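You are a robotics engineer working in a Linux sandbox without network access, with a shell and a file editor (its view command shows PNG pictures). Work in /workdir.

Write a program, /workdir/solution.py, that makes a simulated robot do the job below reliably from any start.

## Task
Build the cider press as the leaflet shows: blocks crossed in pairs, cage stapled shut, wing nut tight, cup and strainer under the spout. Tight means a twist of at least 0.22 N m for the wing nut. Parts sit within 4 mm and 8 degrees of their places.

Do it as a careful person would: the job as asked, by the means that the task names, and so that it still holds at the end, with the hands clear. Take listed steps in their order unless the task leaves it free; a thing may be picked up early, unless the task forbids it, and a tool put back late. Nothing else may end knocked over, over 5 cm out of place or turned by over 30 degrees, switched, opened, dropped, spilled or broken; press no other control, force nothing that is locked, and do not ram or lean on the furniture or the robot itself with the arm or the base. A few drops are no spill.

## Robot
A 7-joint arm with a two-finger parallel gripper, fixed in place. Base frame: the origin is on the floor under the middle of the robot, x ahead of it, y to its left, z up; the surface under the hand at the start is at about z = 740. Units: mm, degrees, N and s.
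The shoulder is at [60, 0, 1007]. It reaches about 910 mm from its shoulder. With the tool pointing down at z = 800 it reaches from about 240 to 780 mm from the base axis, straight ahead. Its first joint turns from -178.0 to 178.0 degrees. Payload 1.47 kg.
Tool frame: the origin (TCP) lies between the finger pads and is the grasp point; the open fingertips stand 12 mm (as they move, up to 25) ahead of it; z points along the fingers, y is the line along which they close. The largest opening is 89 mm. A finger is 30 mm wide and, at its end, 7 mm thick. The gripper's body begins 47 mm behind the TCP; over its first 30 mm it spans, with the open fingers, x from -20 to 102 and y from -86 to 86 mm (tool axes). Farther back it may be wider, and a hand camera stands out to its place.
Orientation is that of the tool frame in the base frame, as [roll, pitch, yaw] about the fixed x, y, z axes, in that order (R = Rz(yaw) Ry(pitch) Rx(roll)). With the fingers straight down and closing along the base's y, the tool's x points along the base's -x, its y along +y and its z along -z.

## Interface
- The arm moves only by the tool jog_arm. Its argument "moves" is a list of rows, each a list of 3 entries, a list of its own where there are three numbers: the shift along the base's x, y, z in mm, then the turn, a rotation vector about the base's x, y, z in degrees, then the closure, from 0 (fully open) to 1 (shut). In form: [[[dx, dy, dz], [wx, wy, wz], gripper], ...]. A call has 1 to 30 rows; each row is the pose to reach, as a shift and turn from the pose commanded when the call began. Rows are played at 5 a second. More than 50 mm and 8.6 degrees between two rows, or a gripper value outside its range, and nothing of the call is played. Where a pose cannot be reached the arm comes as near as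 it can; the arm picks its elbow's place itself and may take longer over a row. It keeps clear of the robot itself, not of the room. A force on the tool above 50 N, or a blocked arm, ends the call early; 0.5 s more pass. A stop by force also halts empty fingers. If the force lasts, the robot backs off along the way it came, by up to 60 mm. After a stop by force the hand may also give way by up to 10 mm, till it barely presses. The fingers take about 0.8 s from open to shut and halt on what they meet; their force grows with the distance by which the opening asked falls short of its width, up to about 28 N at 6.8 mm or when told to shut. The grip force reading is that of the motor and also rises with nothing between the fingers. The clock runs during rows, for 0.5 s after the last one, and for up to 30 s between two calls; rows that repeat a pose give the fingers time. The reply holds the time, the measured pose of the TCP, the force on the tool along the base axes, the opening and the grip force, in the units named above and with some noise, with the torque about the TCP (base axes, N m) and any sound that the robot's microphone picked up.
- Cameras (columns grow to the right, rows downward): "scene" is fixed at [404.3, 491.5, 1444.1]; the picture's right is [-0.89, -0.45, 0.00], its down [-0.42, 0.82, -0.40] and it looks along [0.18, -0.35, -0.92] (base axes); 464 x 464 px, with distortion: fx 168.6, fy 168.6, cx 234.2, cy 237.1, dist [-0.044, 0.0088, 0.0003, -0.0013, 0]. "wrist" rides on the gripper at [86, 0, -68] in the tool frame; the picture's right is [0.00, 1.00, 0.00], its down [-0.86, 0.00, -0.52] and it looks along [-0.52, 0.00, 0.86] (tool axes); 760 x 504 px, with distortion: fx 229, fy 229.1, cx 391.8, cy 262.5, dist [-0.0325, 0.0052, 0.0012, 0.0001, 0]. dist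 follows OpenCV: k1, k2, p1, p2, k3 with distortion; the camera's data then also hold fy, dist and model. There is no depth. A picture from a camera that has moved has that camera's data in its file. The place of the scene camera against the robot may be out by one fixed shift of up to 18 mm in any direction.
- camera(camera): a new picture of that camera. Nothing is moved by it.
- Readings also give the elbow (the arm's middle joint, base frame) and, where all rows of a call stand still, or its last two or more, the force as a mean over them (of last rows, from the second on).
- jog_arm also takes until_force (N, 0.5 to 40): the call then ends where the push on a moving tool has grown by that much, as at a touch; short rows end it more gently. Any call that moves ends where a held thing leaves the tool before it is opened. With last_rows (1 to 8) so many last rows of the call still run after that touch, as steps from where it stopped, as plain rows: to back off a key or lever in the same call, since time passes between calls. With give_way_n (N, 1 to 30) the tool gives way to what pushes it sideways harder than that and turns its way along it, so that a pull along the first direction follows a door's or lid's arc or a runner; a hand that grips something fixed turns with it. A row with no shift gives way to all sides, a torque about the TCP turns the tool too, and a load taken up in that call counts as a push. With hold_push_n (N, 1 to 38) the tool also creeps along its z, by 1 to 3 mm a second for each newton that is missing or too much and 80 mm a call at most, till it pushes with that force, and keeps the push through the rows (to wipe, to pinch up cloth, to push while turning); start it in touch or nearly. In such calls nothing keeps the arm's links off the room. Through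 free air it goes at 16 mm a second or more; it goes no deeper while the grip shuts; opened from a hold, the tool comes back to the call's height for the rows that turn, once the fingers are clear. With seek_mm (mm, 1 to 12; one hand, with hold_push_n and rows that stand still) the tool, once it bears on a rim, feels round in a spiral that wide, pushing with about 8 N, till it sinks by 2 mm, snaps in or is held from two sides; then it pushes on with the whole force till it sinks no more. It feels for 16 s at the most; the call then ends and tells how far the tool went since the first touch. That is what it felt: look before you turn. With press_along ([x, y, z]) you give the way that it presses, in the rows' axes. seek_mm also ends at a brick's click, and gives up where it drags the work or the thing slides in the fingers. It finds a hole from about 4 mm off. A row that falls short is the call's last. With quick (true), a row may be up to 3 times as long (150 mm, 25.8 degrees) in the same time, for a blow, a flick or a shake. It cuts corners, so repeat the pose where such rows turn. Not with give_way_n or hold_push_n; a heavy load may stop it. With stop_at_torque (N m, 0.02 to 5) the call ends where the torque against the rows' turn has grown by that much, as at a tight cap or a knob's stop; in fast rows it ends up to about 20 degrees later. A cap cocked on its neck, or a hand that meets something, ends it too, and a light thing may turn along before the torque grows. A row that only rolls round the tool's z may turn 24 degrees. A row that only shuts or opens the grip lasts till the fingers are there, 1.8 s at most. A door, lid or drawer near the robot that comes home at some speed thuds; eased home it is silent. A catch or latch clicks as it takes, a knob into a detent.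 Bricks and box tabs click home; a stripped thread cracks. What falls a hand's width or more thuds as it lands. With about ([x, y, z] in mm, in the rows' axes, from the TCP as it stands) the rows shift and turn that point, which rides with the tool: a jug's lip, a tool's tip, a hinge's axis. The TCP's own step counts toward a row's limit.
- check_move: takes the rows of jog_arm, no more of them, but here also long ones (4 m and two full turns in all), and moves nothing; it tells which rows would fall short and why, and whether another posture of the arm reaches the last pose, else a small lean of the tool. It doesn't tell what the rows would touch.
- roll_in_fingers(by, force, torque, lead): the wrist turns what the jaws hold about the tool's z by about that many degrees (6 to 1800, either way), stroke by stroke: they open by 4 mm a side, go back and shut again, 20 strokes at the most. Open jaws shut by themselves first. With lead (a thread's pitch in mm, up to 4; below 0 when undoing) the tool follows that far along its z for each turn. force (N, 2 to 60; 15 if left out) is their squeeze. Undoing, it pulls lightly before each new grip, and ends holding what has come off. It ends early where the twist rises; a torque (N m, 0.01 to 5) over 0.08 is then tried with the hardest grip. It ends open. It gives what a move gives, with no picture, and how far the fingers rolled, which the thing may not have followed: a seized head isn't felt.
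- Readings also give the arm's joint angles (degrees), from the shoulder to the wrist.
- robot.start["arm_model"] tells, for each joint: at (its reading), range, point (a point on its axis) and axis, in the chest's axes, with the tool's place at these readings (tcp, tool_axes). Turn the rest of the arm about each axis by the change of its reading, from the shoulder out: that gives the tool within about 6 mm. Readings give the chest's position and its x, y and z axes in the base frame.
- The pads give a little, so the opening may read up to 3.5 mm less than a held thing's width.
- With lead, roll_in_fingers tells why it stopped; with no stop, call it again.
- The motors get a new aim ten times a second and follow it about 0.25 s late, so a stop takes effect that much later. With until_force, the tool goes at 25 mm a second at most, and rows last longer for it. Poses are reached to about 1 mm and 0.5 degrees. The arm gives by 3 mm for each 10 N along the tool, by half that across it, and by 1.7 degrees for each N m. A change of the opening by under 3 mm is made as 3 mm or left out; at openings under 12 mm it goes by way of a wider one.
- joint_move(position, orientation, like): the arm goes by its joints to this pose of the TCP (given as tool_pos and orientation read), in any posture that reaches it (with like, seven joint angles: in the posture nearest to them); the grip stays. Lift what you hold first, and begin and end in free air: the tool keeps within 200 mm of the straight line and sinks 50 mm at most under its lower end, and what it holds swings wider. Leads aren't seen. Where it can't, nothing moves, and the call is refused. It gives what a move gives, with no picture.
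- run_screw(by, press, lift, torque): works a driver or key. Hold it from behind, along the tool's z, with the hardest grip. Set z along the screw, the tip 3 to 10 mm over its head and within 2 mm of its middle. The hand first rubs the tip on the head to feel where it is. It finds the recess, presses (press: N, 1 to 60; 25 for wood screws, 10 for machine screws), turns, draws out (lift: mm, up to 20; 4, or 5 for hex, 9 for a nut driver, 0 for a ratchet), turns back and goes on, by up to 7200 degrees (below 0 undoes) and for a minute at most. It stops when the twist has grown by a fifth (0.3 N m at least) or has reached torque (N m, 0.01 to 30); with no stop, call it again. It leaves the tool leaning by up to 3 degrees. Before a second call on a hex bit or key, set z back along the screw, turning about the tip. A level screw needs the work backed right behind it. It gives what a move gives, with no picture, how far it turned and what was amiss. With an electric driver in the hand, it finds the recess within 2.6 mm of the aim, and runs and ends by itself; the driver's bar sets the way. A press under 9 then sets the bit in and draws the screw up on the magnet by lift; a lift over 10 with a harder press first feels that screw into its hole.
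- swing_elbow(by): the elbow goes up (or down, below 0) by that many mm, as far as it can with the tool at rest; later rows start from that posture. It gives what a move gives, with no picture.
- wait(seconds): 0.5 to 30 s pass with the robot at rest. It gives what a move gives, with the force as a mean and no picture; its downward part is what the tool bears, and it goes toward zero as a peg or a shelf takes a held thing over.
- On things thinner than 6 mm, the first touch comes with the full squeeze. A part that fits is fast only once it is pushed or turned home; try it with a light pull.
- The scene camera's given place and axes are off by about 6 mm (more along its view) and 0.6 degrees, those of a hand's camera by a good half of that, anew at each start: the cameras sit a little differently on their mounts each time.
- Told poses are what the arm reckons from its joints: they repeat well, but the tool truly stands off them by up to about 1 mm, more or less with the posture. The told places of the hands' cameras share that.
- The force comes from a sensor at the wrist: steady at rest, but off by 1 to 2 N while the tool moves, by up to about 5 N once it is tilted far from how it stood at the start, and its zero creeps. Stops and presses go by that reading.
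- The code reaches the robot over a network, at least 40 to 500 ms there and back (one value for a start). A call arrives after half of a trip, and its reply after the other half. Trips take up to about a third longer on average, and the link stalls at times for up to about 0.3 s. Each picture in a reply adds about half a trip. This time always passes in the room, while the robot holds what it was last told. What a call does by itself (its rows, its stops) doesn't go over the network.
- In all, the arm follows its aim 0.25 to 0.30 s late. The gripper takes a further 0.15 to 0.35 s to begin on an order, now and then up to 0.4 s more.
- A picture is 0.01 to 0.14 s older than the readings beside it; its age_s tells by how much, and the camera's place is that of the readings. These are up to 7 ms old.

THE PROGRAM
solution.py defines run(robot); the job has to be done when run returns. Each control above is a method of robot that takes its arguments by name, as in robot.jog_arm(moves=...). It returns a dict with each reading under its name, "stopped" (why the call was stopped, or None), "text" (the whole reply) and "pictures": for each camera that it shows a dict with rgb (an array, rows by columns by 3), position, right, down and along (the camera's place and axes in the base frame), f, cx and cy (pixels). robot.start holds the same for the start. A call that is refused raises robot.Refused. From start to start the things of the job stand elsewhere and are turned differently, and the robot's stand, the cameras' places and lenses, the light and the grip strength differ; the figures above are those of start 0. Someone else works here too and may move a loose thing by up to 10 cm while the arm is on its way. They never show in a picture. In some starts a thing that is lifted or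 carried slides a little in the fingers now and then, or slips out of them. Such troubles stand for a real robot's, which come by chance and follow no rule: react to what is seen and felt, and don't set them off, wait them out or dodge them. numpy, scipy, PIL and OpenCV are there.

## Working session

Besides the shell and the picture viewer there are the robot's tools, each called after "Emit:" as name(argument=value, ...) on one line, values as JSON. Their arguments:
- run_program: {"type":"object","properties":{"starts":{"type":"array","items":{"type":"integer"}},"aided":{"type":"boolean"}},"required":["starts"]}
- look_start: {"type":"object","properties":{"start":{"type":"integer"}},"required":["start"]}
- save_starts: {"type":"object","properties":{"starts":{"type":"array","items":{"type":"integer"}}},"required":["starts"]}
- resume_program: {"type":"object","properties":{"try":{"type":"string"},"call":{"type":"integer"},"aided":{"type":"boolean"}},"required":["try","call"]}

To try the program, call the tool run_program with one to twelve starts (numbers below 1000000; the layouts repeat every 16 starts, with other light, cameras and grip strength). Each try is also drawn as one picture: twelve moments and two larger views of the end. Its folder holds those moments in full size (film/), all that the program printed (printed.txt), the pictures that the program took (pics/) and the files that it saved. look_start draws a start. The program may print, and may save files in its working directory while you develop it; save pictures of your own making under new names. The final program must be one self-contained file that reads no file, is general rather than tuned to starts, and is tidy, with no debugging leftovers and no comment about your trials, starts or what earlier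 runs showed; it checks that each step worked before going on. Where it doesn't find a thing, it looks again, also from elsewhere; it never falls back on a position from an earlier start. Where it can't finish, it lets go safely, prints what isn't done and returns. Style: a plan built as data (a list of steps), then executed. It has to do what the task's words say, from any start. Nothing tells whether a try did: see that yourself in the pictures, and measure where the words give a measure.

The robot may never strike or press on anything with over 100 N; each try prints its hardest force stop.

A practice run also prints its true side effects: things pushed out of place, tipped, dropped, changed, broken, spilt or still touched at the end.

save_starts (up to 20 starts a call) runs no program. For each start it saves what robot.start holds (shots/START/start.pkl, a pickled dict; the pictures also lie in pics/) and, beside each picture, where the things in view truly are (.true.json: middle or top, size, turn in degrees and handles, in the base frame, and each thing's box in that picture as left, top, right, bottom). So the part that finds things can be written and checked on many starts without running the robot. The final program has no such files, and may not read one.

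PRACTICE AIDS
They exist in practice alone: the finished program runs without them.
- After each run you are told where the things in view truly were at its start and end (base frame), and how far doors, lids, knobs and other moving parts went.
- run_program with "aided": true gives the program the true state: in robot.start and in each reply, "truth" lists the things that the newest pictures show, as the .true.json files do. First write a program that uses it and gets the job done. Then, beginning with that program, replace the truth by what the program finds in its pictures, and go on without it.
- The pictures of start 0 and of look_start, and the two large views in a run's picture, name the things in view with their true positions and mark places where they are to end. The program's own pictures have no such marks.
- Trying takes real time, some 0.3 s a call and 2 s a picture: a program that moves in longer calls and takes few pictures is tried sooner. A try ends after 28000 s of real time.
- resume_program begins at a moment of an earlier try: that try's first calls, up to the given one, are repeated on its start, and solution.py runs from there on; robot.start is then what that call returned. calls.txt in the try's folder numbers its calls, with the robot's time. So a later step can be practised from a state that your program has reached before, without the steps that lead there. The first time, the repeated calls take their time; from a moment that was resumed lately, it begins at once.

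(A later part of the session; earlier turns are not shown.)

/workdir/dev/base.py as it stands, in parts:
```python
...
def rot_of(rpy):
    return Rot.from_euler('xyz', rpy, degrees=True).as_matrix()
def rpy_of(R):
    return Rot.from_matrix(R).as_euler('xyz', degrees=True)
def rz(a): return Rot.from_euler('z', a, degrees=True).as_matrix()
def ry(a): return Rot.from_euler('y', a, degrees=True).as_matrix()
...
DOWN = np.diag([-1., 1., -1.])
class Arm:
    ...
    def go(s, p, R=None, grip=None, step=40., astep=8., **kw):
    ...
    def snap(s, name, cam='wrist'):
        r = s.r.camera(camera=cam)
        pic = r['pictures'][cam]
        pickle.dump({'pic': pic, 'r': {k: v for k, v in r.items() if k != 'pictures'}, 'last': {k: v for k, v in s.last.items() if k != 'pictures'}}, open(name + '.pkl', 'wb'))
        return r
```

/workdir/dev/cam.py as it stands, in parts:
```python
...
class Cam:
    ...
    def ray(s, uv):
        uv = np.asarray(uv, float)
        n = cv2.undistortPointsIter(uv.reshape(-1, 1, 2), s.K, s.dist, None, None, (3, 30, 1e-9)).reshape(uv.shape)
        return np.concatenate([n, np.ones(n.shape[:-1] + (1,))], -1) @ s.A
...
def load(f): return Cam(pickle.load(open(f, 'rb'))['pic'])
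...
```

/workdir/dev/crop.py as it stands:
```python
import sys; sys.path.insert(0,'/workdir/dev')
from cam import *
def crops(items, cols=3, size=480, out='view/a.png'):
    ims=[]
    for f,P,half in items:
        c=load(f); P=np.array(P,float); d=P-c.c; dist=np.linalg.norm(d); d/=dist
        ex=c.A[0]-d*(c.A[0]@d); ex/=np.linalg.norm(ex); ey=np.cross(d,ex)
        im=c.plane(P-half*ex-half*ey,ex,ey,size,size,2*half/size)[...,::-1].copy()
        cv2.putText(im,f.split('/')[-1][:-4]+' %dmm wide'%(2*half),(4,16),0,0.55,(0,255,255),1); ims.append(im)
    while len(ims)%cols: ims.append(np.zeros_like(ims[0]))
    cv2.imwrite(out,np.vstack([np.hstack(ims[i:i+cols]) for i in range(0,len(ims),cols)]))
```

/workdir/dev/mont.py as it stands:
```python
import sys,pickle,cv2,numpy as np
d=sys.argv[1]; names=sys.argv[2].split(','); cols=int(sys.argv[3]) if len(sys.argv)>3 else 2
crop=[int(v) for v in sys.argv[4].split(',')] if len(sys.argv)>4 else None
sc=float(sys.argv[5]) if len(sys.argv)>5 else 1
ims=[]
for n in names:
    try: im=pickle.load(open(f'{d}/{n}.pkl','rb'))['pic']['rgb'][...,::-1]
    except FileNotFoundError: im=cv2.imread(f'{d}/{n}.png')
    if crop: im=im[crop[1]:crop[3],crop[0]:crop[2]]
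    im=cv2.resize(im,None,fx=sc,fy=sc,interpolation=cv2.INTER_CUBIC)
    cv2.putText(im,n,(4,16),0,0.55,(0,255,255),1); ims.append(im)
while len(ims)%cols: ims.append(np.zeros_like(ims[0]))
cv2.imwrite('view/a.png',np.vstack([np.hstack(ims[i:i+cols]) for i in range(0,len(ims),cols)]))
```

View /workdir/view/a.png

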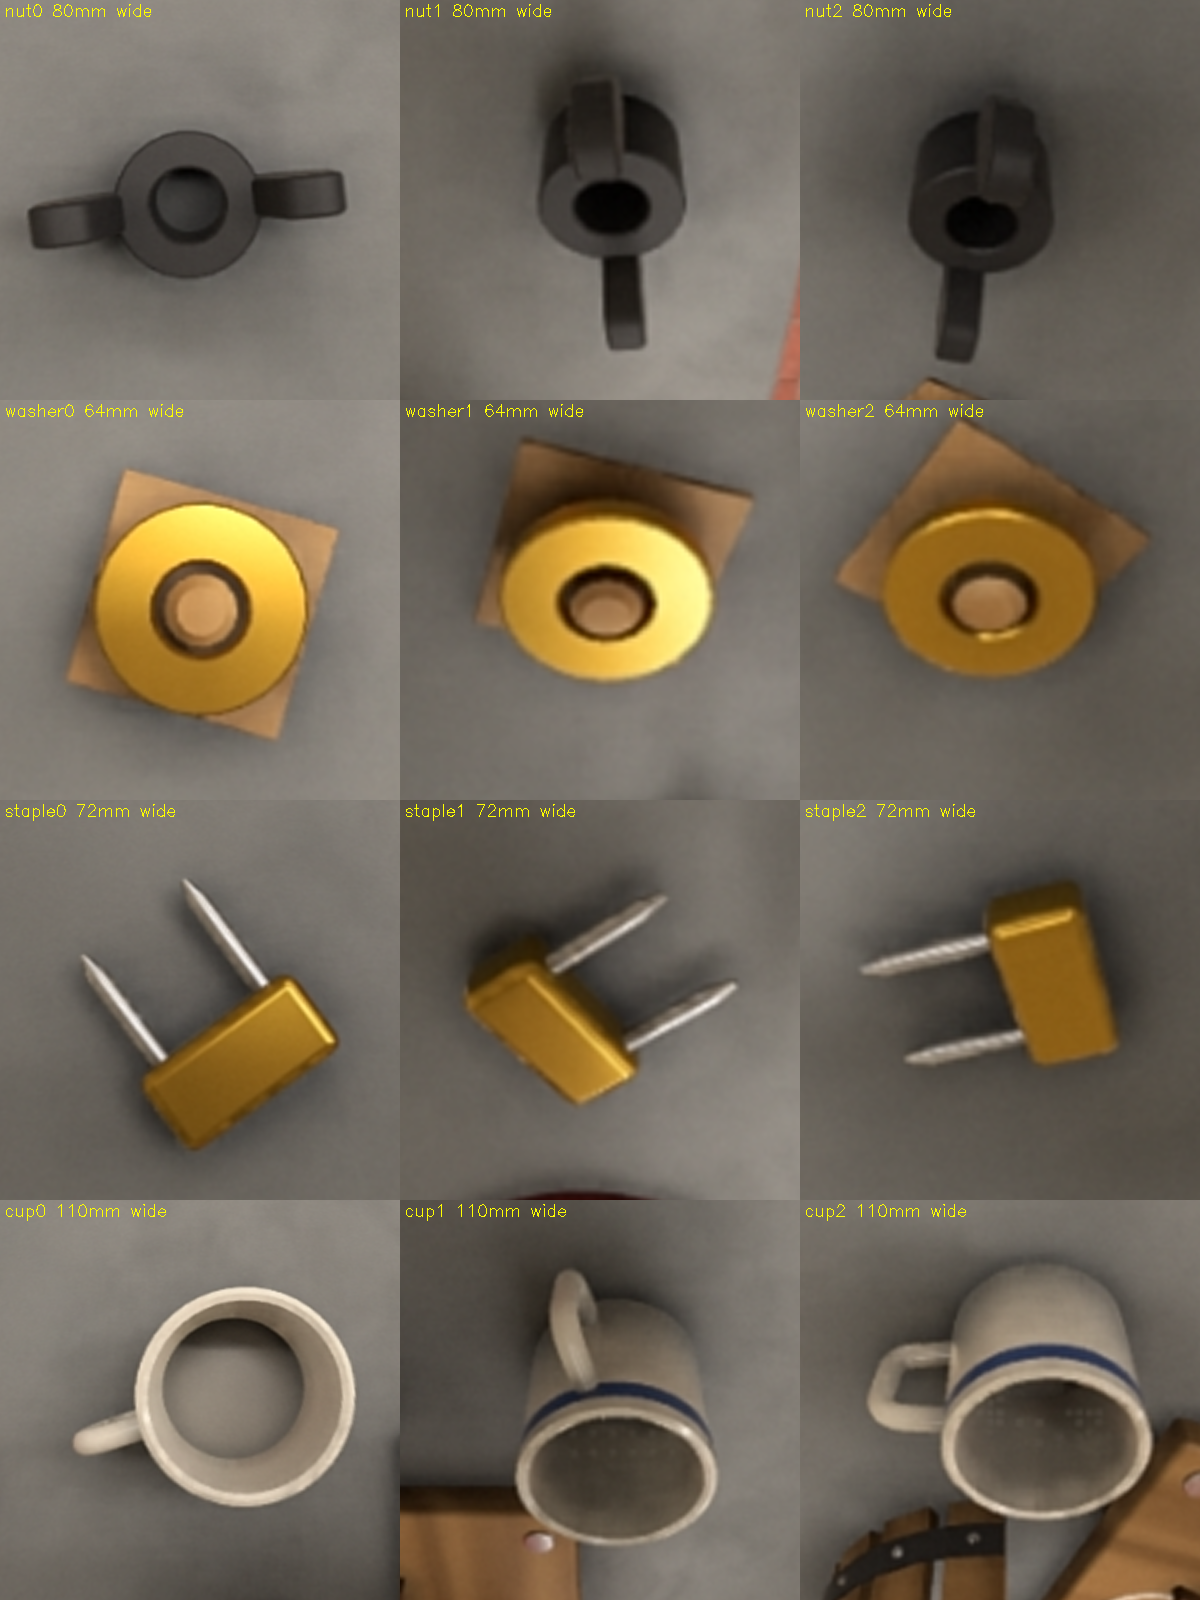

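```bash
cd /workdir; cat > dev/kin.py <<'EOF'
import numpy as np
from scipy.spatial.transform import Rotation as Rot
def rodr(a, deg):
    t = np.radians(deg); K = np.array([[0, -a[2], a[1]], [a[2], 0, -a[0]], [-a[1], a[0], 0]])
    return np.eye(3) + np.sin(t)*K + (1 - np.cos(t))*K @ K
class Kin:
    def __init__(s, start):
        m = start['arm_model']; o = np.array(start['chest position']); C = np.array(start['chest axes']).T
        s.at = np.array(m['at']); s.rng = np.array(m['range'])
        s.pt = np.array(m['point']) @ C.T + o; s.ax = np.array(m['axis']) @ C.T; s.ax /= np.linalg.norm(s.ax, axis=1)[:, None]
        s.tcp = C @ np.array(m['tcp']) + o; s.R0 = Rot.from_matrix(C @ np.array(m['tool_axes']).T).as_matrix()
    def fk(s, q):
        R = np.eye(3); t = np.zeros(3); P = np.zeros((7, 3)); A = np.zeros((7, 3))
        for i in range(7):
            P[i] = R @ s.pt[i] + t; A[i] = R @ s.ax[i]
            Q = rodr(A[i], q[i] - s.at[i]); R = Q @ R; t = Q @ (t - P[i]) + P[i]
        return R @ s.tcp + t, R @ s.R0, P, A
EOF
python3 -c "
import sys; sys.path.insert(0,'dev')
from kin import *
import pickle,json
np.set_printoptions(precision=2,suppress=True)
for i in (0,5):
  k=Kin(pickle.load(open(f'shots/{i}/start.pkl','rb')))
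  for x in k.fk(np.zeros(7)): print(x)
for i in range(16):
    t={}
    for c in ('wrist','scene'):
        for th in json.load(open(f'shots/{i}/pics/000_{c}.true.json'))['things']:
            t[(th['name'],tuple(th['centre']))]=th
    out=[]
    for (n,c),th in t.items():
        r=np.hypot(c[0]-60,c[1]); az=np.degrees(np.arctan2(c[1],c[0]-60))
        y=th['yaw']+(90 if n in('half-moon board',) else 0)
        if r>680 or r<270: out.append('%s r%d rel%d'%(n.split()[-1],r,(y-az+90)%180-90))
    print(i,len(t),out)
"
```

```text
[ -40.98   -0.03 1889.31]
[[-1. -0. -0.]
 [ 0. -1. -0.]
 [-0. -0.  1.]]
[[  60.1     0.09 1007.  ]
 [  60.1     0.09 1007.  ]
 [  60.12    0.07 1299.97]
 [ 112.61    0.12 1299.99]
 [  35.03    0.1  1642.49]
 [  35.03    0.1  1642.49]
 [ -40.98    0.04 1739.51]]
[[ 0.  0.  1.]
 [ 0.  1.  0.]
 [-0. -0.  1.]
 [ 0.  1.  0.]
 [-0. -0.  1.]
 [ 0.  1.  0.]
 [-0. -0.  1.]]
[ -41.15   -0.06 1889.42]
[[-1. -0.  0.]
 [ 0. -1.  0.]
 [ 0.  0.  1.]]
[[  59.9    -0.11 1007.2 ]
 [  59.9    -0.11 1007.2 ]
 [  59.88   -0.12 1300.22]
 [ 112.4    -0.13 1300.18]
 [  34.96   -0.07 1642.66]
 [  34.96   -0.07 1642.66]
 [ -41.1    -0.06 1739.62]]
[[ 0.  0.  1.]
 [ 0.  1.  0.]
 [ 0. -0.  1.]
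 [ 0.  1. -0.]
 [ 0.  0.  1.]
 [ 0.  1. -0.]
 [ 0.  0.  1.]]
0 16 ['board r696 rel-15', 'block r779 rel44', 'block r738 rel29', 'block r782 rel29', 'block r697 rel13']
1 16 ['disc r248 rel-44', 'block r716 rel-28', 'plate r745 rel-88', 'cup r237 rel-3']
2 16 ['board r820 rel77', 'block r726 rel-32', 'block r705 rel-49', 'block r686 rel-28', 'cup r262 rel6']
3 16 ['block r769 rel-14', 'block r714 rel43', 'block r739 rel67']
4 16 ['board r727 rel-25', 'block r797 rel-54']
5 16 ['block r733 rel21', 'block r703 rel75', 'staple r790 rel31', 'washer r702 rel-49']
6 16 ['block r738 rel58', 'staple r737 rel-62', 'washer r687 rel10']
7 16 ['board r841 rel-78', 'block r777 rel10', 'block r696 rel-69', 'cup r207 rel88']
8 16 ['block r722 rel46', 'block r751 rel21']
9 16 ['board r701 rel-27', 'block r843 rel-54', 'block r695 rel32', 'half r695 rel10', 'plate r797 rel-55']
10 16 ['block r694 rel70', 'block r702 rel0', 'block r724 rel19', 'block r802 rel37', 'block r796 rel78', 'cup r224 rel-31']
11 16 ['board r782 rel-10', 'block r813 rel50']
12 16 ['board r813 rel5', 'block r683 rel-4', 'block r743 rel-15', 'block r814 rel6', 'half r695 rel79', 'staple r684 rel25', 'plate r843 rel-54']
13 16 ['block r849 rel52', 'block r811 rel73']
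14 16 ['block r752 rel-8', 'staple r722 rel46', 'staple r732 rel41', 'cup r193 rel39']
15 16 ['block r695 rel11', 'block r716 rel47', 'block r807 rel-55', 'staple r684 rel-63']
```

```bash
cd /workdir; cat >> dev/kin.py <<'EOF'
    def ik(s, p, R, q0=None):
        az = np.degrees(np.arctan2(p[1], p[0] - 60))
        yaw = np.degrees(np.arctan2(R[1, 0], R[0, 0]))
        q = np.array([az, 10, 0, 100, 0, 90, (az - yaw + 180) % 360 - 180.]) if q0 is None else np.array(q0, float)
        for it in range(60):
            t, Q, P, A = s.fk(q)
            e = np.r_[p - t, 300*Rot.from_matrix(R @ Q.T).as_rotvec()]
            if np.abs(e).max() < 0.02: break
            J = np.vstack([np.cross(A, t - P).T, 300*A.T]); J[:, 2] = 0
            d = np.degrees(J.T @ np.linalg.solve(J @ J.T + 25*np.eye(6), e))
            q += d*min(1, 20/np.abs(d).max())
        q[6] = (q[6] + 180) % 360 - 180
        return q, np.abs(e).max()
EOF
cat dev/base.py dev/kin.py > solution.py; cat >> solution.py <<'EOF'

def run(robot):
    np.set_printoptions(precision=1, suppress=True)
    a = Arm(robot); k = Kin(robot.start)
    def jm(p, R):
        q, e = k.ik(np.array(p, float), R)
        t0 = a.last['t']
        try:
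            a.last = robot.joint_move(position=[float(v) for v in p], orientation=[float(v) for v in rpy_of(R)], like=[float(v) for v in q])
        except robot.Refused as x:
            print('refused', x); return
        print('jm %.1fs' % (a.last['t'] - t0), a.p - p, Rot.from_matrix(a.R @ R.T).as_rotvec(degrees=True), q, np.array(a.last['joint angles']) - q, a.last['stopped'])
    def view(name, target, yaw, pitch, dist, ang=8., safe=None):
        R = rz(yaw) @ ry(-pitch) @ DOWN
        d = R @ np.array([-np.sin(np.radians(ang)), 0, np.cos(np.radians(ang))])
        p = np.array(target, float) - d*dist - R @ np.array([86, 0, -68.])
        a.go([*a.p[:2], max(a.p[2], safe)], a.R); jm([*p[:2], max(p[2], safe)], R)
        a.go(p, R); a.go(p, R)
        print(name, a.p - p, a.last['stopped'], a.last['joint angles'])
        a.snap(name)
    jm([450, -100, 1150], rz(180) @ DOWN); print(a.last['text'])
    p0 = np.array([450, -100, 1150.]); R0 = rz(180) @ DOWN
    for i in range(5):
        a.go(p0, R0); print('fix', a.p - p0, Rot.from_matrix(a.R @ R0.T).as_rotvec(degrees=True))
    for i in range(3):
        a.last = robot.jog_arm(moves=[[[0, 0, 0], [0, 0, 0], 0]]); print('still', a.p - p0, a.last['t'])
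    for d in (0.3, 0.3, 0.3, 1, 1, -1, -1, 30, -30):
        a.last = robot.jog_arm(moves=[[[d, 0, 0], [0, 0, 0], 0]]); print('step', d, a.p - p0, a.last['t'])
    print(robot.check_move(moves=[[[400, 0, -380], [0, 0, 0], 0]]))
    for kk, (yaw, g) in enumerate([(117, 0), (117, 0.7), (207, 0.7), (207, 0)]):
        jm([450, 390, 1250], rz(yaw) @ DOWN)
        a.go([450, 390, 1250], rz(yaw) @ DOWN, g); a.go([450, 390, 1250], rz(yaw) @ DOWN, g)
        a.snap(f'g{kk}', 'scene'); a.snap(f'gw{kk}'); print(a.last['finger_gap'])
    for name, t, dist, yaws, safe in [('disc', [372, 309, 750], 150, (200, 270, 120), 1050), ('moon', [335, 476, 755], 135, (200, 290, 110), 900), ('block', [421, 597, 750], 135, (200, 290, 120), 900)]:
        for kk, (yaw, pitch, ang) in enumerate(zip(yaws, (0, 10, 10), (3, 30, 30))):
            view(f'{name}{kk}', t, yaw, pitch, dist + (25 if kk else 0), ang, safe if kk == 0 else 920)
    for name, t, dist, yaws, safe in [('strainer', [593, -431, 750], 125, (140, 90, 230), 1080), ('rest', [569, -316, 760], 130, (150, 90, 180), 900), ('plate', [371, -278, 750], 130, (140, 90, 200), 900)]:
        for kk, (yaw, pitch, ang) in enumerate(zip(yaws, (0, 10, 10), (3, 30, 30))):
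            view(f'{name}{kk}', t, yaw, pitch, dist + (25 if kk else 0), ang, safe if kk == 0 else 920)
    view('nut3', [280, -277, 752], 95, 15, 150, 40, 920)
    view('nut4', [280, -277, 752], 10, 15, 150, 40, 920)
    view('nut5', [280, -277, 752], 185, 15, 150, 40, 920)
    for i, g in enumerate((0, .2, .4, .6, .8, 1.)):
        a.go([400, -300, 900], rz(150) @ DOWN, g); a.go([400, -300, 900], rz(150) @ DOWN, g); a.go([400, -300, 900], rz(150) @ DOWN, g); a.snap(f'f{i}'); print(g, a.last['finger_gap'], a.last['gripper_force'])
EOF
```

```text
(no output)
```

Emit:
run_program(starts=[0])

```text
start 0: the program ran to its end; ended at 196 s after 168 calls; force stops 0; side effects: none; picture: runs/006_start0/film.png
truly, at the start (base frame, mm): drain disc middle [372.0, 309.0, 752.0], turned -131.0 degrees; half-moon board middle [335.0, 476.0, 753.0], turned -71.0 degrees; half-moon board middle [620.0, 414.0, 753.0], turned -69.0 degrees; press block middle [312.0, 597.0, 750.0], turned -106.0 degrees; press block middle [610.0, 553.0, 750.0], turned 90.0 degrees; press block middle [532.0, 255.0, 750.0], turned 117.0 degrees; press block middle [480.0, 608.0, 750.0], turned -95.0 degrees; press block middle [556.0, 605.0, 750.0], turned -100.0 degrees; press block middle [421.0, 597.0, 750.0], turned -108.0 degrees; cage half middle [671.0, 176.0, 787.0], turned -32.0 degrees; cage half middle [502.0, -143.0, 787.0], turned -77.0 degrees; cage staple middle [622.0, 20.0, 746.0], turned -90.0 degrees; cage staple middle [422.0, -407.0, 746.0], turned 127.0 degrees; red pressure plate middle [371.0, -278.0, 749.0], turned 67.0 degrees; thrust washer middle [304.0, -382.0, 750.0], turned -106.0 degrees; juice cup middle [342.0, -155.0, 767.0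], turned -73.0 degrees
truly, at the end (base frame, mm): drain disc middle [372.0, 309.0, 752.0], turned -131.0 degrees; half-moon board middle [335.0, 476.0, 753.0], turned -71.0 degrees; half-moon board middle [620.0, 414.0, 753.0], turned -69.0 degrees; press block middle [312.0, 597.0, 750.0], turned -106.0 degrees; press block middle [610.0, 553.0, 750.0], turned 90.0 degrees; press block middle [532.0, 255.0, 750.0], turned 117.0 degrees; press block middle [480.0, 608.0, 750.0], turned -95.0 degrees; press block middle [556.0, 605.0, 750.0], turned -100.0 degrees; press block middle [421.0, 597.0, 750.0], turned -108.0 degrees; cage half middle [671.0, 176.0, 787.0], turned -32.0 degrees; cage half middle [502.0, -143.0, 787.0], turned -77.0 degrees; cage staple middle [622.0, 20.0, 746.0], turned -90.0 degrees; cage staple middle [422.0, -407.0, 746.0], turned 127.0 degrees; red pressure plate middle [371.0, -278.0, 749.0], turned 67.0 degrees; thrust washer middle [304.0, -382.0, 750.0], turned -106.0 degrees; juice cup middle [342.0, -155.0, 767.0], turned -73.0 degrees
-0.3 -0.7  0.3  0.5  0.1] None
block2 [-0.1  0.9 -0.1] None [55.9, 50.9, 0.1, 67.1, 10.4, 57.8, 110.2]
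jm 3.9s [0.2 0.  0.3] [ 0.1 -0.1 -0.2] [-38.8  29.7   0.   57.9  -0.   92.3   1.2] [ 1.9  0.1 -3.3 -0.1  1.8  0.1 -0.6] None
strainer0 [-0.3  0.5  0.6] None [-37.5, 36.3, -1.5, 93.2, 1.1, 50.5, 0.5]
refused it found no way there; nothing moved
strainer1 [-0.3  0.3 -1.1] None [-38.8, 64.1, -6.8, 42.8, 13.7, 80.2, 45.0]
jm 3.5s [ 0.6 -0.3  0.3] [-0.1 -0.2 -0.1] [-35.6  50.9   0.   49.6 -10.1  80.4 -83.8] [-0.8  0.1  1.7 -0.1 -1.3  0.   0.6] None
strainer2 [0.2 0.5 0.4] None [-36.7, 54.6, 1.5, 60.6, -12.1, 66.2, -80.8]
jm 2.5s [ 0.3 -0.5  0.1] [-0.   0.1  0.1] [-32.1  13.4   0.  111.6  -0.   55.   -2.1] [ 1.   0.1 -1.  -0.2  0.2  0.2 -0.2] None
rest0 [-0.4  0.   0.5] None [-31.0, 20.2, -1.2, 116.2, 0.7, 43.3, -2.7]
jm 2.1s [ 0.  -0.5  0.5] [0.1 0.1 0. ] [-35.1  32.6   0.   79.1   8.5  74.3  52.1] [ 0.6  0.1 -1.  -0.4  0.5  0.4 -0.3] None
rest1 [-0.5 -0.1 -1. ] None [-33.9, 37.8, -1.3, 86.5, 10.0, 61.5, 49.8]
jm 2.4s [-0.3 -0.5 -0.7] [ 0.2  0.1 -0.1] [-29.8  35.9   0.   73.2  -5.   79.6 -28.5] [-0.4  0.3  0.5 -0.3 -0.2  0.2  0.2] None
rest2 [ 0.5 -0.2 -0.1] None [-30.0, 40.9, 0.2, 80.6, -5.6, 67.3, -27.2]
jm 2.3s [ 0.2 -0.1  0.6] [ 0.1 -0.2  0.2] [-42.2 -20.7   0.  149.2  -0.   51.4  -2.2] [ 1.6 -0.1 -1.7 -0.  -0.5 -0.   0.1] None
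plate0 [-0.  -0.3 -0. ] None [-40.1, -8.0, -2.3, 155.2, -0.2, 32.7, -2.0]
jm 1.7s [ 0.3 -0.1  0.5] [-0.  -0.2 -0.2] [-45.6  -1.1   0.  125.2   7.8  63.3  40.4] [ 1.8 -0.1 -1.8  0.1  0.2 -0.1  0.1] None
plate1 [ 0.6 -0.2 -0.2] None [-42.9, 9.5, -2.0, 131.5, 10.0, 46.8, 37.8]
jm 2.7s [ 0.7 -0.3  0.3] [0.  0.  0.3] [-37.3  -2.6   0.  127.2  -9.6  61.1 -52.2] [ 1.6  0.1 -1.6 -0.2 -0.1  0.1 -0.2] None
plate2 [-0.2  0.5 -0.6] None [-35.6, 7.8, -2.5, 134.3, -11.7, 43.3, -49.3]
jm 2.5s [-0.3 -0.1 -0.4] [-0.1 -0.1 -0.2] [-57.4  -4.9   0.  128.9   7.3  69.5  24.2] [ 0.8 -0.2 -0.9  0.2 -0.  -0.2  0.1] None
nut3 [-0.  -1.2  0.6] None [-55.3, 8.5, -1.6, 136.7, 9.8, 48.1, 20.7]
jm 2.4s [ 0.5  0.2 -0.4] [-0.1 -0.  -0. ] [-62.4 -24.9   0.  150.9  18.5  50.9  96.2] [-0.1 -0.   0.2  0.1  0.2 -0.3  0. ] None
nut4 [-0.4 -0.3  0.6] None [-56.4, -5.2, -2.2, 157.4, 32.8, 26.0, 81.8]
jm 3.5s [ 0.5 -0.1 -0.1] [-0.2  0.2 -0.1] [-42.3  -8.7   0.  133.5 -12.   66.  -41.4] [ 2.2  0.1 -2.  -0.1 -0.5  0.1  0.7] None
nut5 [ 0.5 -0.2  0.7] None [-40.0, 5.9, -3.5, 140.8, -15.2, 44.4, -36.8]
0 88.4 0.1
0.2 71.6 0.1
0.4 53.6 0.1
0.6 35.6 0.1
0.8 17.6 0.1
1.0 0.0 22.8
```

```bash
cd /workdir; head -42 runs/006_start0/printed.txt | cut -c1-420
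```

```text
jm 3.6s [ 0.5 -0.2  0.7] [0.1 0.1 0.1] [-14.4 -12.5   0.  100.   -0.   92.5 -14.4] [-0.4  0.2  0.3 -0.4  0.1  0.3 -0.2] None
t: 3.6
tool_pos: [450.5, -100.2, 1150.7]
orientation: [-179.9, 0.1, 0.1]
wrist_force: [0.5, -0.3, 0.1]
torque: [0.04, 0.06, 0.0]
finger_gap: 88.8
gripper_force: 0.2
joint angles: [-14.8, -12.3, 0.3, 99.6, 0.1, 92.8, -14.6]
elbow: [50.1, 2.9, 1303.9]
chest position: [0.1, 0.1, 1007.0]
chest axes: [[1.0, 0.0, 0.0], [0.0, 1.0, 0.0], [0.0, 0.0, 1.0]]
fix [-0.2  0.8 -0.8] [ 0.1  0.1 -0. ]
fix [-0.2 -0.3  0.2] [-0.4 -0.1 -0. ]
fix [-0.1 -0.6  0.3] [ 0.1  0.1 -0. ]
fix [-0.6  0.4 -0.6] [ 0.1  0.1 -0. ]
fix [ 0.8 -0.5  0.1] [-0.1 -0.6 -0. ]
still [ 0.6 -0.3 -0.2] 9.0
still [ 0.6 -0.3 -0.1] 9.9
still [ 0.6 -0.3 -0.1] 10.8
step 0.3 [ 0.6 -0.3 -0.1] 11.7
step 0.3 [ 0.6 -0.3 -0.1] 12.6
step 0.3 [ 1.4  0.2 -0.1] 13.5
step 1 [ 2.9 -0.4 -0.1] 14.4
step 1 [ 2.8 -0.3  0. ] 15.3
step -1 [ 2.9 -0.3  0. ] 16.2
step -1 [1.5 0.2 0.1] 17.1
step 30 [31.8  0.   0.4] 18.0
step -30 [ 1.4  0.1 -0.6] 18.9
{'stopped': None, 'text': 'would fall short: row 1 (row 1: the arm is stretched; short by 107.0 mm and 0.0 degrees; no clear posture reaches the last pose from here)', 'would fall short': 'row 1 (row 1: the arm is stretched; short by 107.0 mm and 0.0 degrees; no clear posture reaches the last pose from here)', 'pictures': {}}
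refused it found no way there; nothing moved
88.8
refused it found no way there; nothing moved
26.4
refused it found no way there; nothing moved
26.4
refused it found no way there; nothing moved
88.4
jm 2.8s [-0.7 -0.4 -0.1] [ 0.3 -0.1 -0.2] [ 49.8 -21.3   0.  124.5  -0.   76.9  29.8] [-2.7 -0.3  2.2  0.2  1.  -0.3 -0.7] None
disc0 [0.4 0.2 0.8] None [45.4, -5.7, 4.5, 148.2, 0.3, 37.3, 29.8]
jm 2.3s [-0.2  0.1  0.6] [-0.2 -0.   0.2] [ 49.2   4.9   0.  118.   -7.2  64.9 -37.3] [ 0.1  0.   0.  -0.2 -0.1  0.2 -0.1] None
disc1 [-0.3  0.1 -0.4] None [48.7, 12.7, 0.4, 124.0, -8.9, 51.1, -35.0]
```

```bash
cd /workdir
python3 -c "
import sys; sys.path.insert(0,'dev')
from crop import *
D='runs/006_start0/'
for k in range(4):
    d=pickle.load(open(D+f'g{k}.pkl','rb')); print(d['last']['tool_pos'],d['last']['orientation'])
crops([(D+f'g{k}.pkl',[450,390,1340],150) for k in range(4)],cols=2,size=560)
crops([(D+f'{n}{k}.pkl',P,h) for n,P,h in [('disc',[372,309,750],75),('moon',[335,476,755],75),('strainer',[600,-434,750],38),('rest',[569,-316,755],60)] for k in range(3)],cols=3,size=400,out='view/b.png')
"
```

```text
[449.6, 335.3, 1238.8] [-179.9, 0.0, -55.9]
[448.0, 338.8, 1238.2] [-179.9, 0.0, -56.9]
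[447.1, 344.8, 1237.3] [-179.5, 0.0, -45.2]
[446.0, 349.0, 1236.2] [-179.1, -0.1, -34.9]
```

View /workdir/view/a.png

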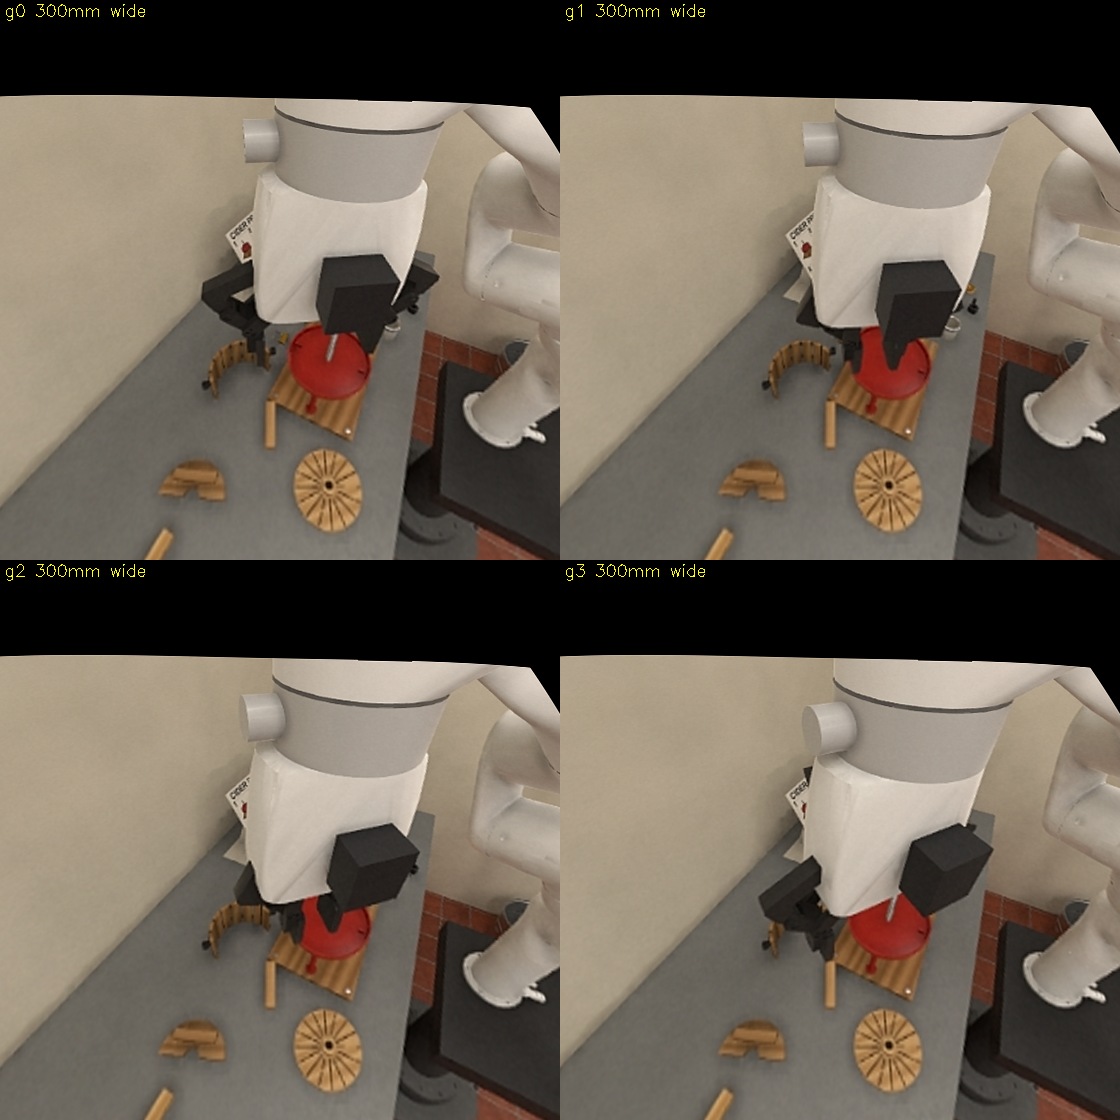

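View /workdir/view/b.png

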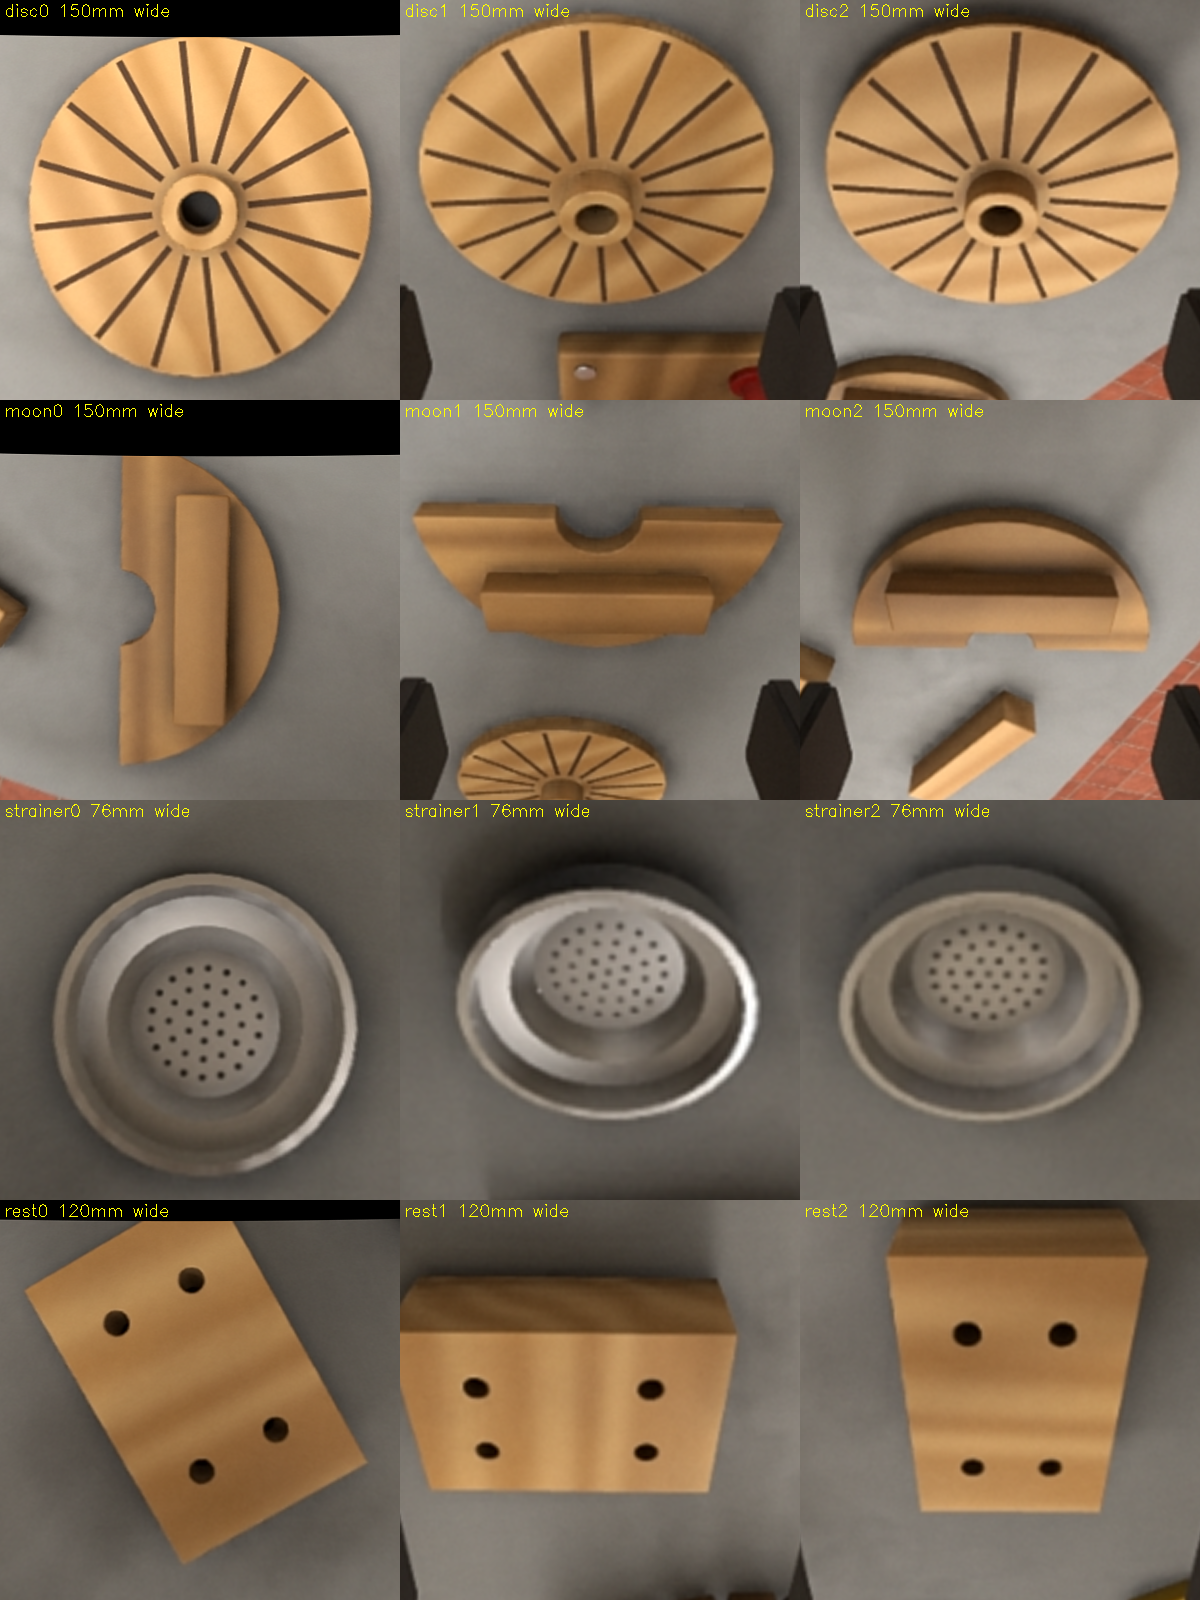

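```bash
cd /workdir
cat > dev/ba.py <<'EOF'
import sys,glob; sys.path.insert(0,'dev')
from cam import *
from base import rot_of
from scipy.spatial.transform import Rotation as Rot
from scipy.optimize import least_squares
np.set_printoptions(precision=2,suppress=True)
files=[f for f in sorted(glob.glob('runs/005_start0/*.pkl')+glob.glob('runs/006_start0/*.pkl')+glob.glob('runs/003_start0/*.pkl')) if not f.split('/')[-1].startswith(('g','f'))]
files=[f for f in files if not (f.startswith('runs/005') and f.split('/')[-1].startswith(('moon','block','disc2','strainer1')))]
cams=[load(f) for f in files]
for f in files[:3]:
    d=pickle.load(open(f,'rb')); c=Cam(d['pic']); R=rot_of(d['last']['orientation']); print(R.T@(c.c-d['last']['tool_pos']), (c.A@R).round(4).ravel())
s=cv2.SIFT_create(contrastThreshold=0.02)
mask=np.zeros((504,760),np.uint8); mask[:290]=255
F=[s.detectAndCompute(c.rgb,mask) for c in cams]
M=[]
for i in range(len(cams)):
  for j in range(i):
    if np.linalg.norm(cams[i].c-cams[j].c)>350 or np.linalg.norm(cams[i].c-cams[j].c)<30 or F[i][1] is None or F[j][1] is None or len(F[j][0])<3: continue
    mm=[m for m,n in cv2.BFMatcher().knnMatch(F[i][1],F[j][1],k=2) if m.distance<0.65*n.distance]
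    if len(mm)<4: continue
    a=cams[i].ray(np.array([F[i][0][m.queryIdx].pt for m in mm])-0.25); b=cams[j].ray(np.array([F[j][0][m.trainIdx].pt for m in mm])-0.25)
    a/=np.linalg.norm(a,axis=1)[:,None]; b/=np.linalg.norm(b,axis=1)[:,None]
    t=cams[i].c-cams[j].c; n=np.cross(a,b); e=n@t/np.linalg.norm(n,axis=1)
    ok=(abs(e)<14)&(np.linalg.norm(n,axis=1)>0.1)
    idx=np.where(ok)[0][:25]
    for k in idx: M.append((i,j,a[k]@cams[i].A.T,b[k]@cams[j].A.T))
I=np.array([m[0] for m in M]);J=np.array([m[1] for m in M]);a=np.array([m[2] for m in M]);b=np.array([m[3] for m in M])
C=np.array([c.c for c in cams]);A=np.array([c.A for c in cams]); print(len(cams),len(M))
def res(x,free=None):
    Q=Rot.from_rotvec(x[3:6],degrees=True).as_matrix()
    c=C+np.einsum('k,nkj->nj',x[:3],A)
    if free is not None: c=c+free.reshape(-1,3)
    u=np.einsum('nk,nkj->nj',a@Q.T,A[I]); v=np.einsum('nk,nkj->nj',b@Q.T,A[J])
    t=c[I]-c[J]; e=(np.cross(u,v)*t).sum(1)
    return 229*e/np.sqrt((np.cross(t,u)**2).sum(1)+(np.cross(t,v)**2).sum(1))
r=least_squares(res,np.zeros(6),loss='cauchy',f_scale=0.5); print(r.x,np.median(abs(res(np.zeros(6)))),np.median(abs(r.fun)))
r2=least_squares(lambda x:np.r_[res(x[:6],x[6:]),x[6:]*1.0],np.r_[r.x,np.zeros(3*len(cams))],loss='cauchy',f_scale=0.5); print(r2.x[:6],np.median(abs(r2.fun[:len(M)])),r2.x[6:].reshape(-1,3).std(0))
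np.save('dev/cal0.npy',r2.x[:6])
EOF
time python3 dev/ba.py
```

```text
[ 87.28   0.02 -68.85] [-0.    1.    0.   -0.86 -0.   -0.52 -0.52 -0.    0.86]
[ 87.26  -0.09 -68.97] [-0.    1.    0.   -0.85 -0.   -0.52 -0.52 -0.    0.85]
[ 87.46  -0.95 -69.41] [-0.    1.    0.   -0.86 -0.   -0.52 -0.52 -0.    0.86]
59 2882
[ 0.4   1.04 -9.25 -0.2  -0.03 -0.36] 1.7047487654302143 0.21363523525238287
[ 0.27  1.05 -9.55 -0.25  0.02 -0.37] 0.14277397557441307 [0.49 0.21 0.32]
real	0m18.690s
user	0m28.796s
sys	0m1.099s
```

```bash
cd /workdir; cat >> dev/ba.py <<'EOF'
a0,b0=a/a[:,2:],b/b[:,2:]
def res3(x):
    global a,b
    def w(v):
        v=v.copy(); r2=(v[:,:2]**2).sum(1,keepdims=True); v[:,:2]=v[:,:2]*(1+x[6]/100+x[9]/100*r2)+x[7:9]/229; return v/np.linalg.norm(v,axis=1)[:,None]
    a,b=w(a0),w(b0)
    return np.r_[res(x[:6],x[10:]),x[10:]*1.0]
r3=least_squares(res3,np.r_[r2.x[:6],0,0,0,0,r2.x[6:]],loss='cauchy',f_scale=0.5); print(r3.x[:10],np.median(abs(r3.fun[:len(M)])))
EOF
python3 dev/ba.py | tail -1; python3 -c "
import sys; sys.path.insert(0,'dev')
from cam import *
from base import rot_of
np.set_printoptions(precision=3,suppress=True)
for i in range(16):
    d=pickle.load(open(f'shots/{i}/start.pkl','rb')); p=d['pictures']['wrist']; c=Cam(p); R=rot_of(d['orientation']); print(i,R.T@(c.c-d['tool_pos']), (c.A@R)[2],p['f'],p['fy'],p['cx'],p['cy'],p['dist'])
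"; python3 dev/mont.py runs/006_start0 f0,f2,f3,f4 2 0,250,760,504 1
```

```text
[ 0.1   0.95 -9.29 -0.19 -0.05 -0.39  0.03  0.54  0.23 -0.03] 0.14055855436867556
0 [ 87.2   0.1 -68.7] [-0.518 -0.001  0.855] 229.0 229.1 391.8 262.5 [-0.033  0.005  0.001  0.     0.   ]
1 [ 86.123   0.75  -69.55 ] [-0.517  0.001  0.856] 229.0 229.1 391.8 262.5 [-0.033  0.005  0.001  0.     0.   ]
2 [ 85.479  -0.322 -69.649] [-0.517  0.002  0.856] 229.0 229.1 391.8 262.5 [-0.033  0.005  0.001  0.     0.   ]
3 [ 85.521  -0.871 -68.649] [-0.517 -0.     0.856] 229.0 229.1 391.8 262.5 [-0.033  0.005  0.001  0.     0.   ]
4 [ 87.5  -1.6 -69.6] [-0.518  0.     0.856] 229.0 229.1 391.8 262.5 [-0.033  0.005  0.001  0.     0.   ]
5 [ 85.5    -0.349 -70.   ] [-0.518 -0.002  0.855] 229.0 229.1 391.8 262.5 [-0.033  0.005  0.001  0.     0.   ]
6 [ 86.6  -1.2 -70. ] [-0.517 -0.     0.856] 229.0 229.1 391.8 262.5 [-0.033  0.005  0.001  0.     0.   ]
7 [ 85.8  -0.8 -69.7] [-0.517 -0.001  0.856] 229.0 229.1 391.8 262.5 [-0.033  0.005  0.001  0.     0.   ]
8 [ 85.9    -0.071 -69.6  ] [-0.518  0.001  0.855] 229.0 229.1 391.8 262.5 [-0.033  0.005  0.001  0.     0.   ]
9 [ 85.501   0.329 -69.701] [-0.519 -0.002  0.855] 229.0 229.1 391.8 262.5 [-0.033  0.005  0.001  0.     0.   ]
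10 [ 85.2   1.  -70. ] [-0.517 -0.001  0.856] 229.0 229.1 391.8 262.5 [-0.033  0.005  0.001  0.     0.   ]
11 [ 86.2  -0.9 -69.7] [-0.519 -0.     0.855] 229.0 229.1 391.8 262.5 [-0.033  0.005  0.001  0.     0.   ]
12 [ 88.1     0.578 -69.901] [-0.517  0.     0.856] 229.0 229.1 391.8 262.5 [-0.033  0.005  0.001  0.     0.   ]
13 [ 87.723   0.726 -69.648] [-0.516 -0.001  0.856] 229.0 229.1 391.8 262.5 [-0.033  0.005  0.001  0.     0.   ]
14 [ 85.3   0.2 -69.6] [-0.517 -0.001  0.856] 229.0 229.1 391.8 262.5 [-0.033  0.005  0.001  0.     0.   ]
15 [ 86.6  -1.  -69.9] [-0.517 -0.001  0.856] 229.0 229.1 391.8 262.5 [-0.033  0.005  0.001  0.     0.   ]
```

View /workdir/view/a.png

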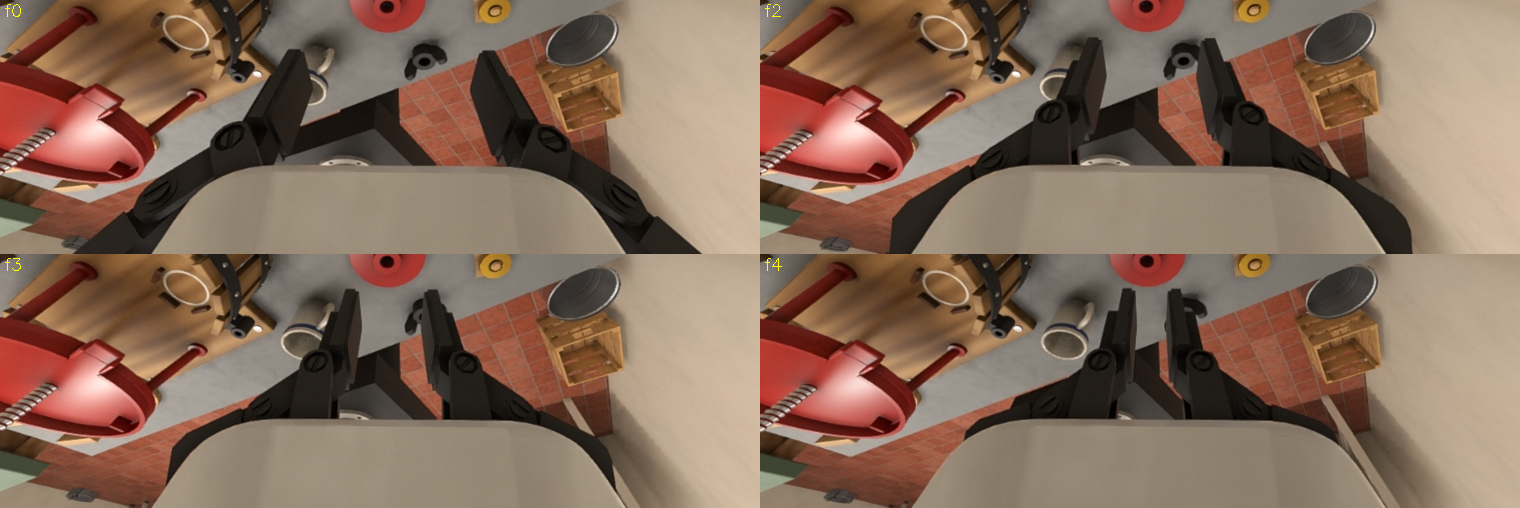

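```bash
cd /workdir
python3 - <<'EOF'
s=open('/workdir/solution.py').read()
i=s.index("    jm([450, -100, 1150]")
s=s[:i]+'''    v = np.array([0.1804, -0.3531, -0.918]); z = np.array([0.68, 0.73, 0]); z -= v*(z @ v); z /= np.linalg.norm(z)
    mid = np.array([404.3, 491.5, 1444.1]) + 200*v
    jm([450, 200, 1150], rz(200) @ DOWN)
    for kk, (ang, g) in enumerate([(90, 0), (90, 0.7), (180, 0.7), (180, 0)]):
        x = rodr(z, ang) @ (-v); R = np.c_[x, np.cross(z, x), z]
        if kk == 0: a.go(mid + 80*z - [0, 0, 80], R, g)
        a.go(mid + 80*z, R, g); a.go(mid + 80*z, R, g); print(a.p - mid - 80*z, a.last['joint angles'])
        a.snap(f'g{kk}', 'scene')
    a.go(mid + 80*z - [0, 0, 80], R, 0); a.go([500, 300, 1100], rz(200) @ DOWN)
    view('p5', [457, -20, 820], 90, 35, 200, 35, 1080)
    view('p6', [457, -45, 760], 90, 10, 190, 20, 1080)
    view('p7', [457, 84, 900], 90, 30, 200, 35, 1080)
    view('p8', [457, 84, 900], 180, 15, 200, 35, 1080)
    view('p9', [457, 84, 900], 270, 30, 200, 35, 1080)
    view('p10', [457, 84, 850], 180, 0, 270, 0, 1080)
    view('cage3', [502, -143, 830], 170, 0, 150, 5, 1080)
    view('cage4', [502, -143, 800], 100, 20, 170, 35, 1000)
    view('cage5', [410, -140, 820], 15, 15, 130, 35, 1000)
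    view('cage6', [590, -95, 825], 170, 0, 110, 0, 1000)
    view('cage7', [671, 176, 830], 195, 0, 150, 15, 1080)
    view('cage8', [671, 176, 800], 330, 25, 180, 35, 1080)
    view('cup3', [342, -155, 770], 17, 25, 150, 40, 1080)
'''
open('/workdir/solution.py','w').write(s)
EOF
```

```text
(no output)
```

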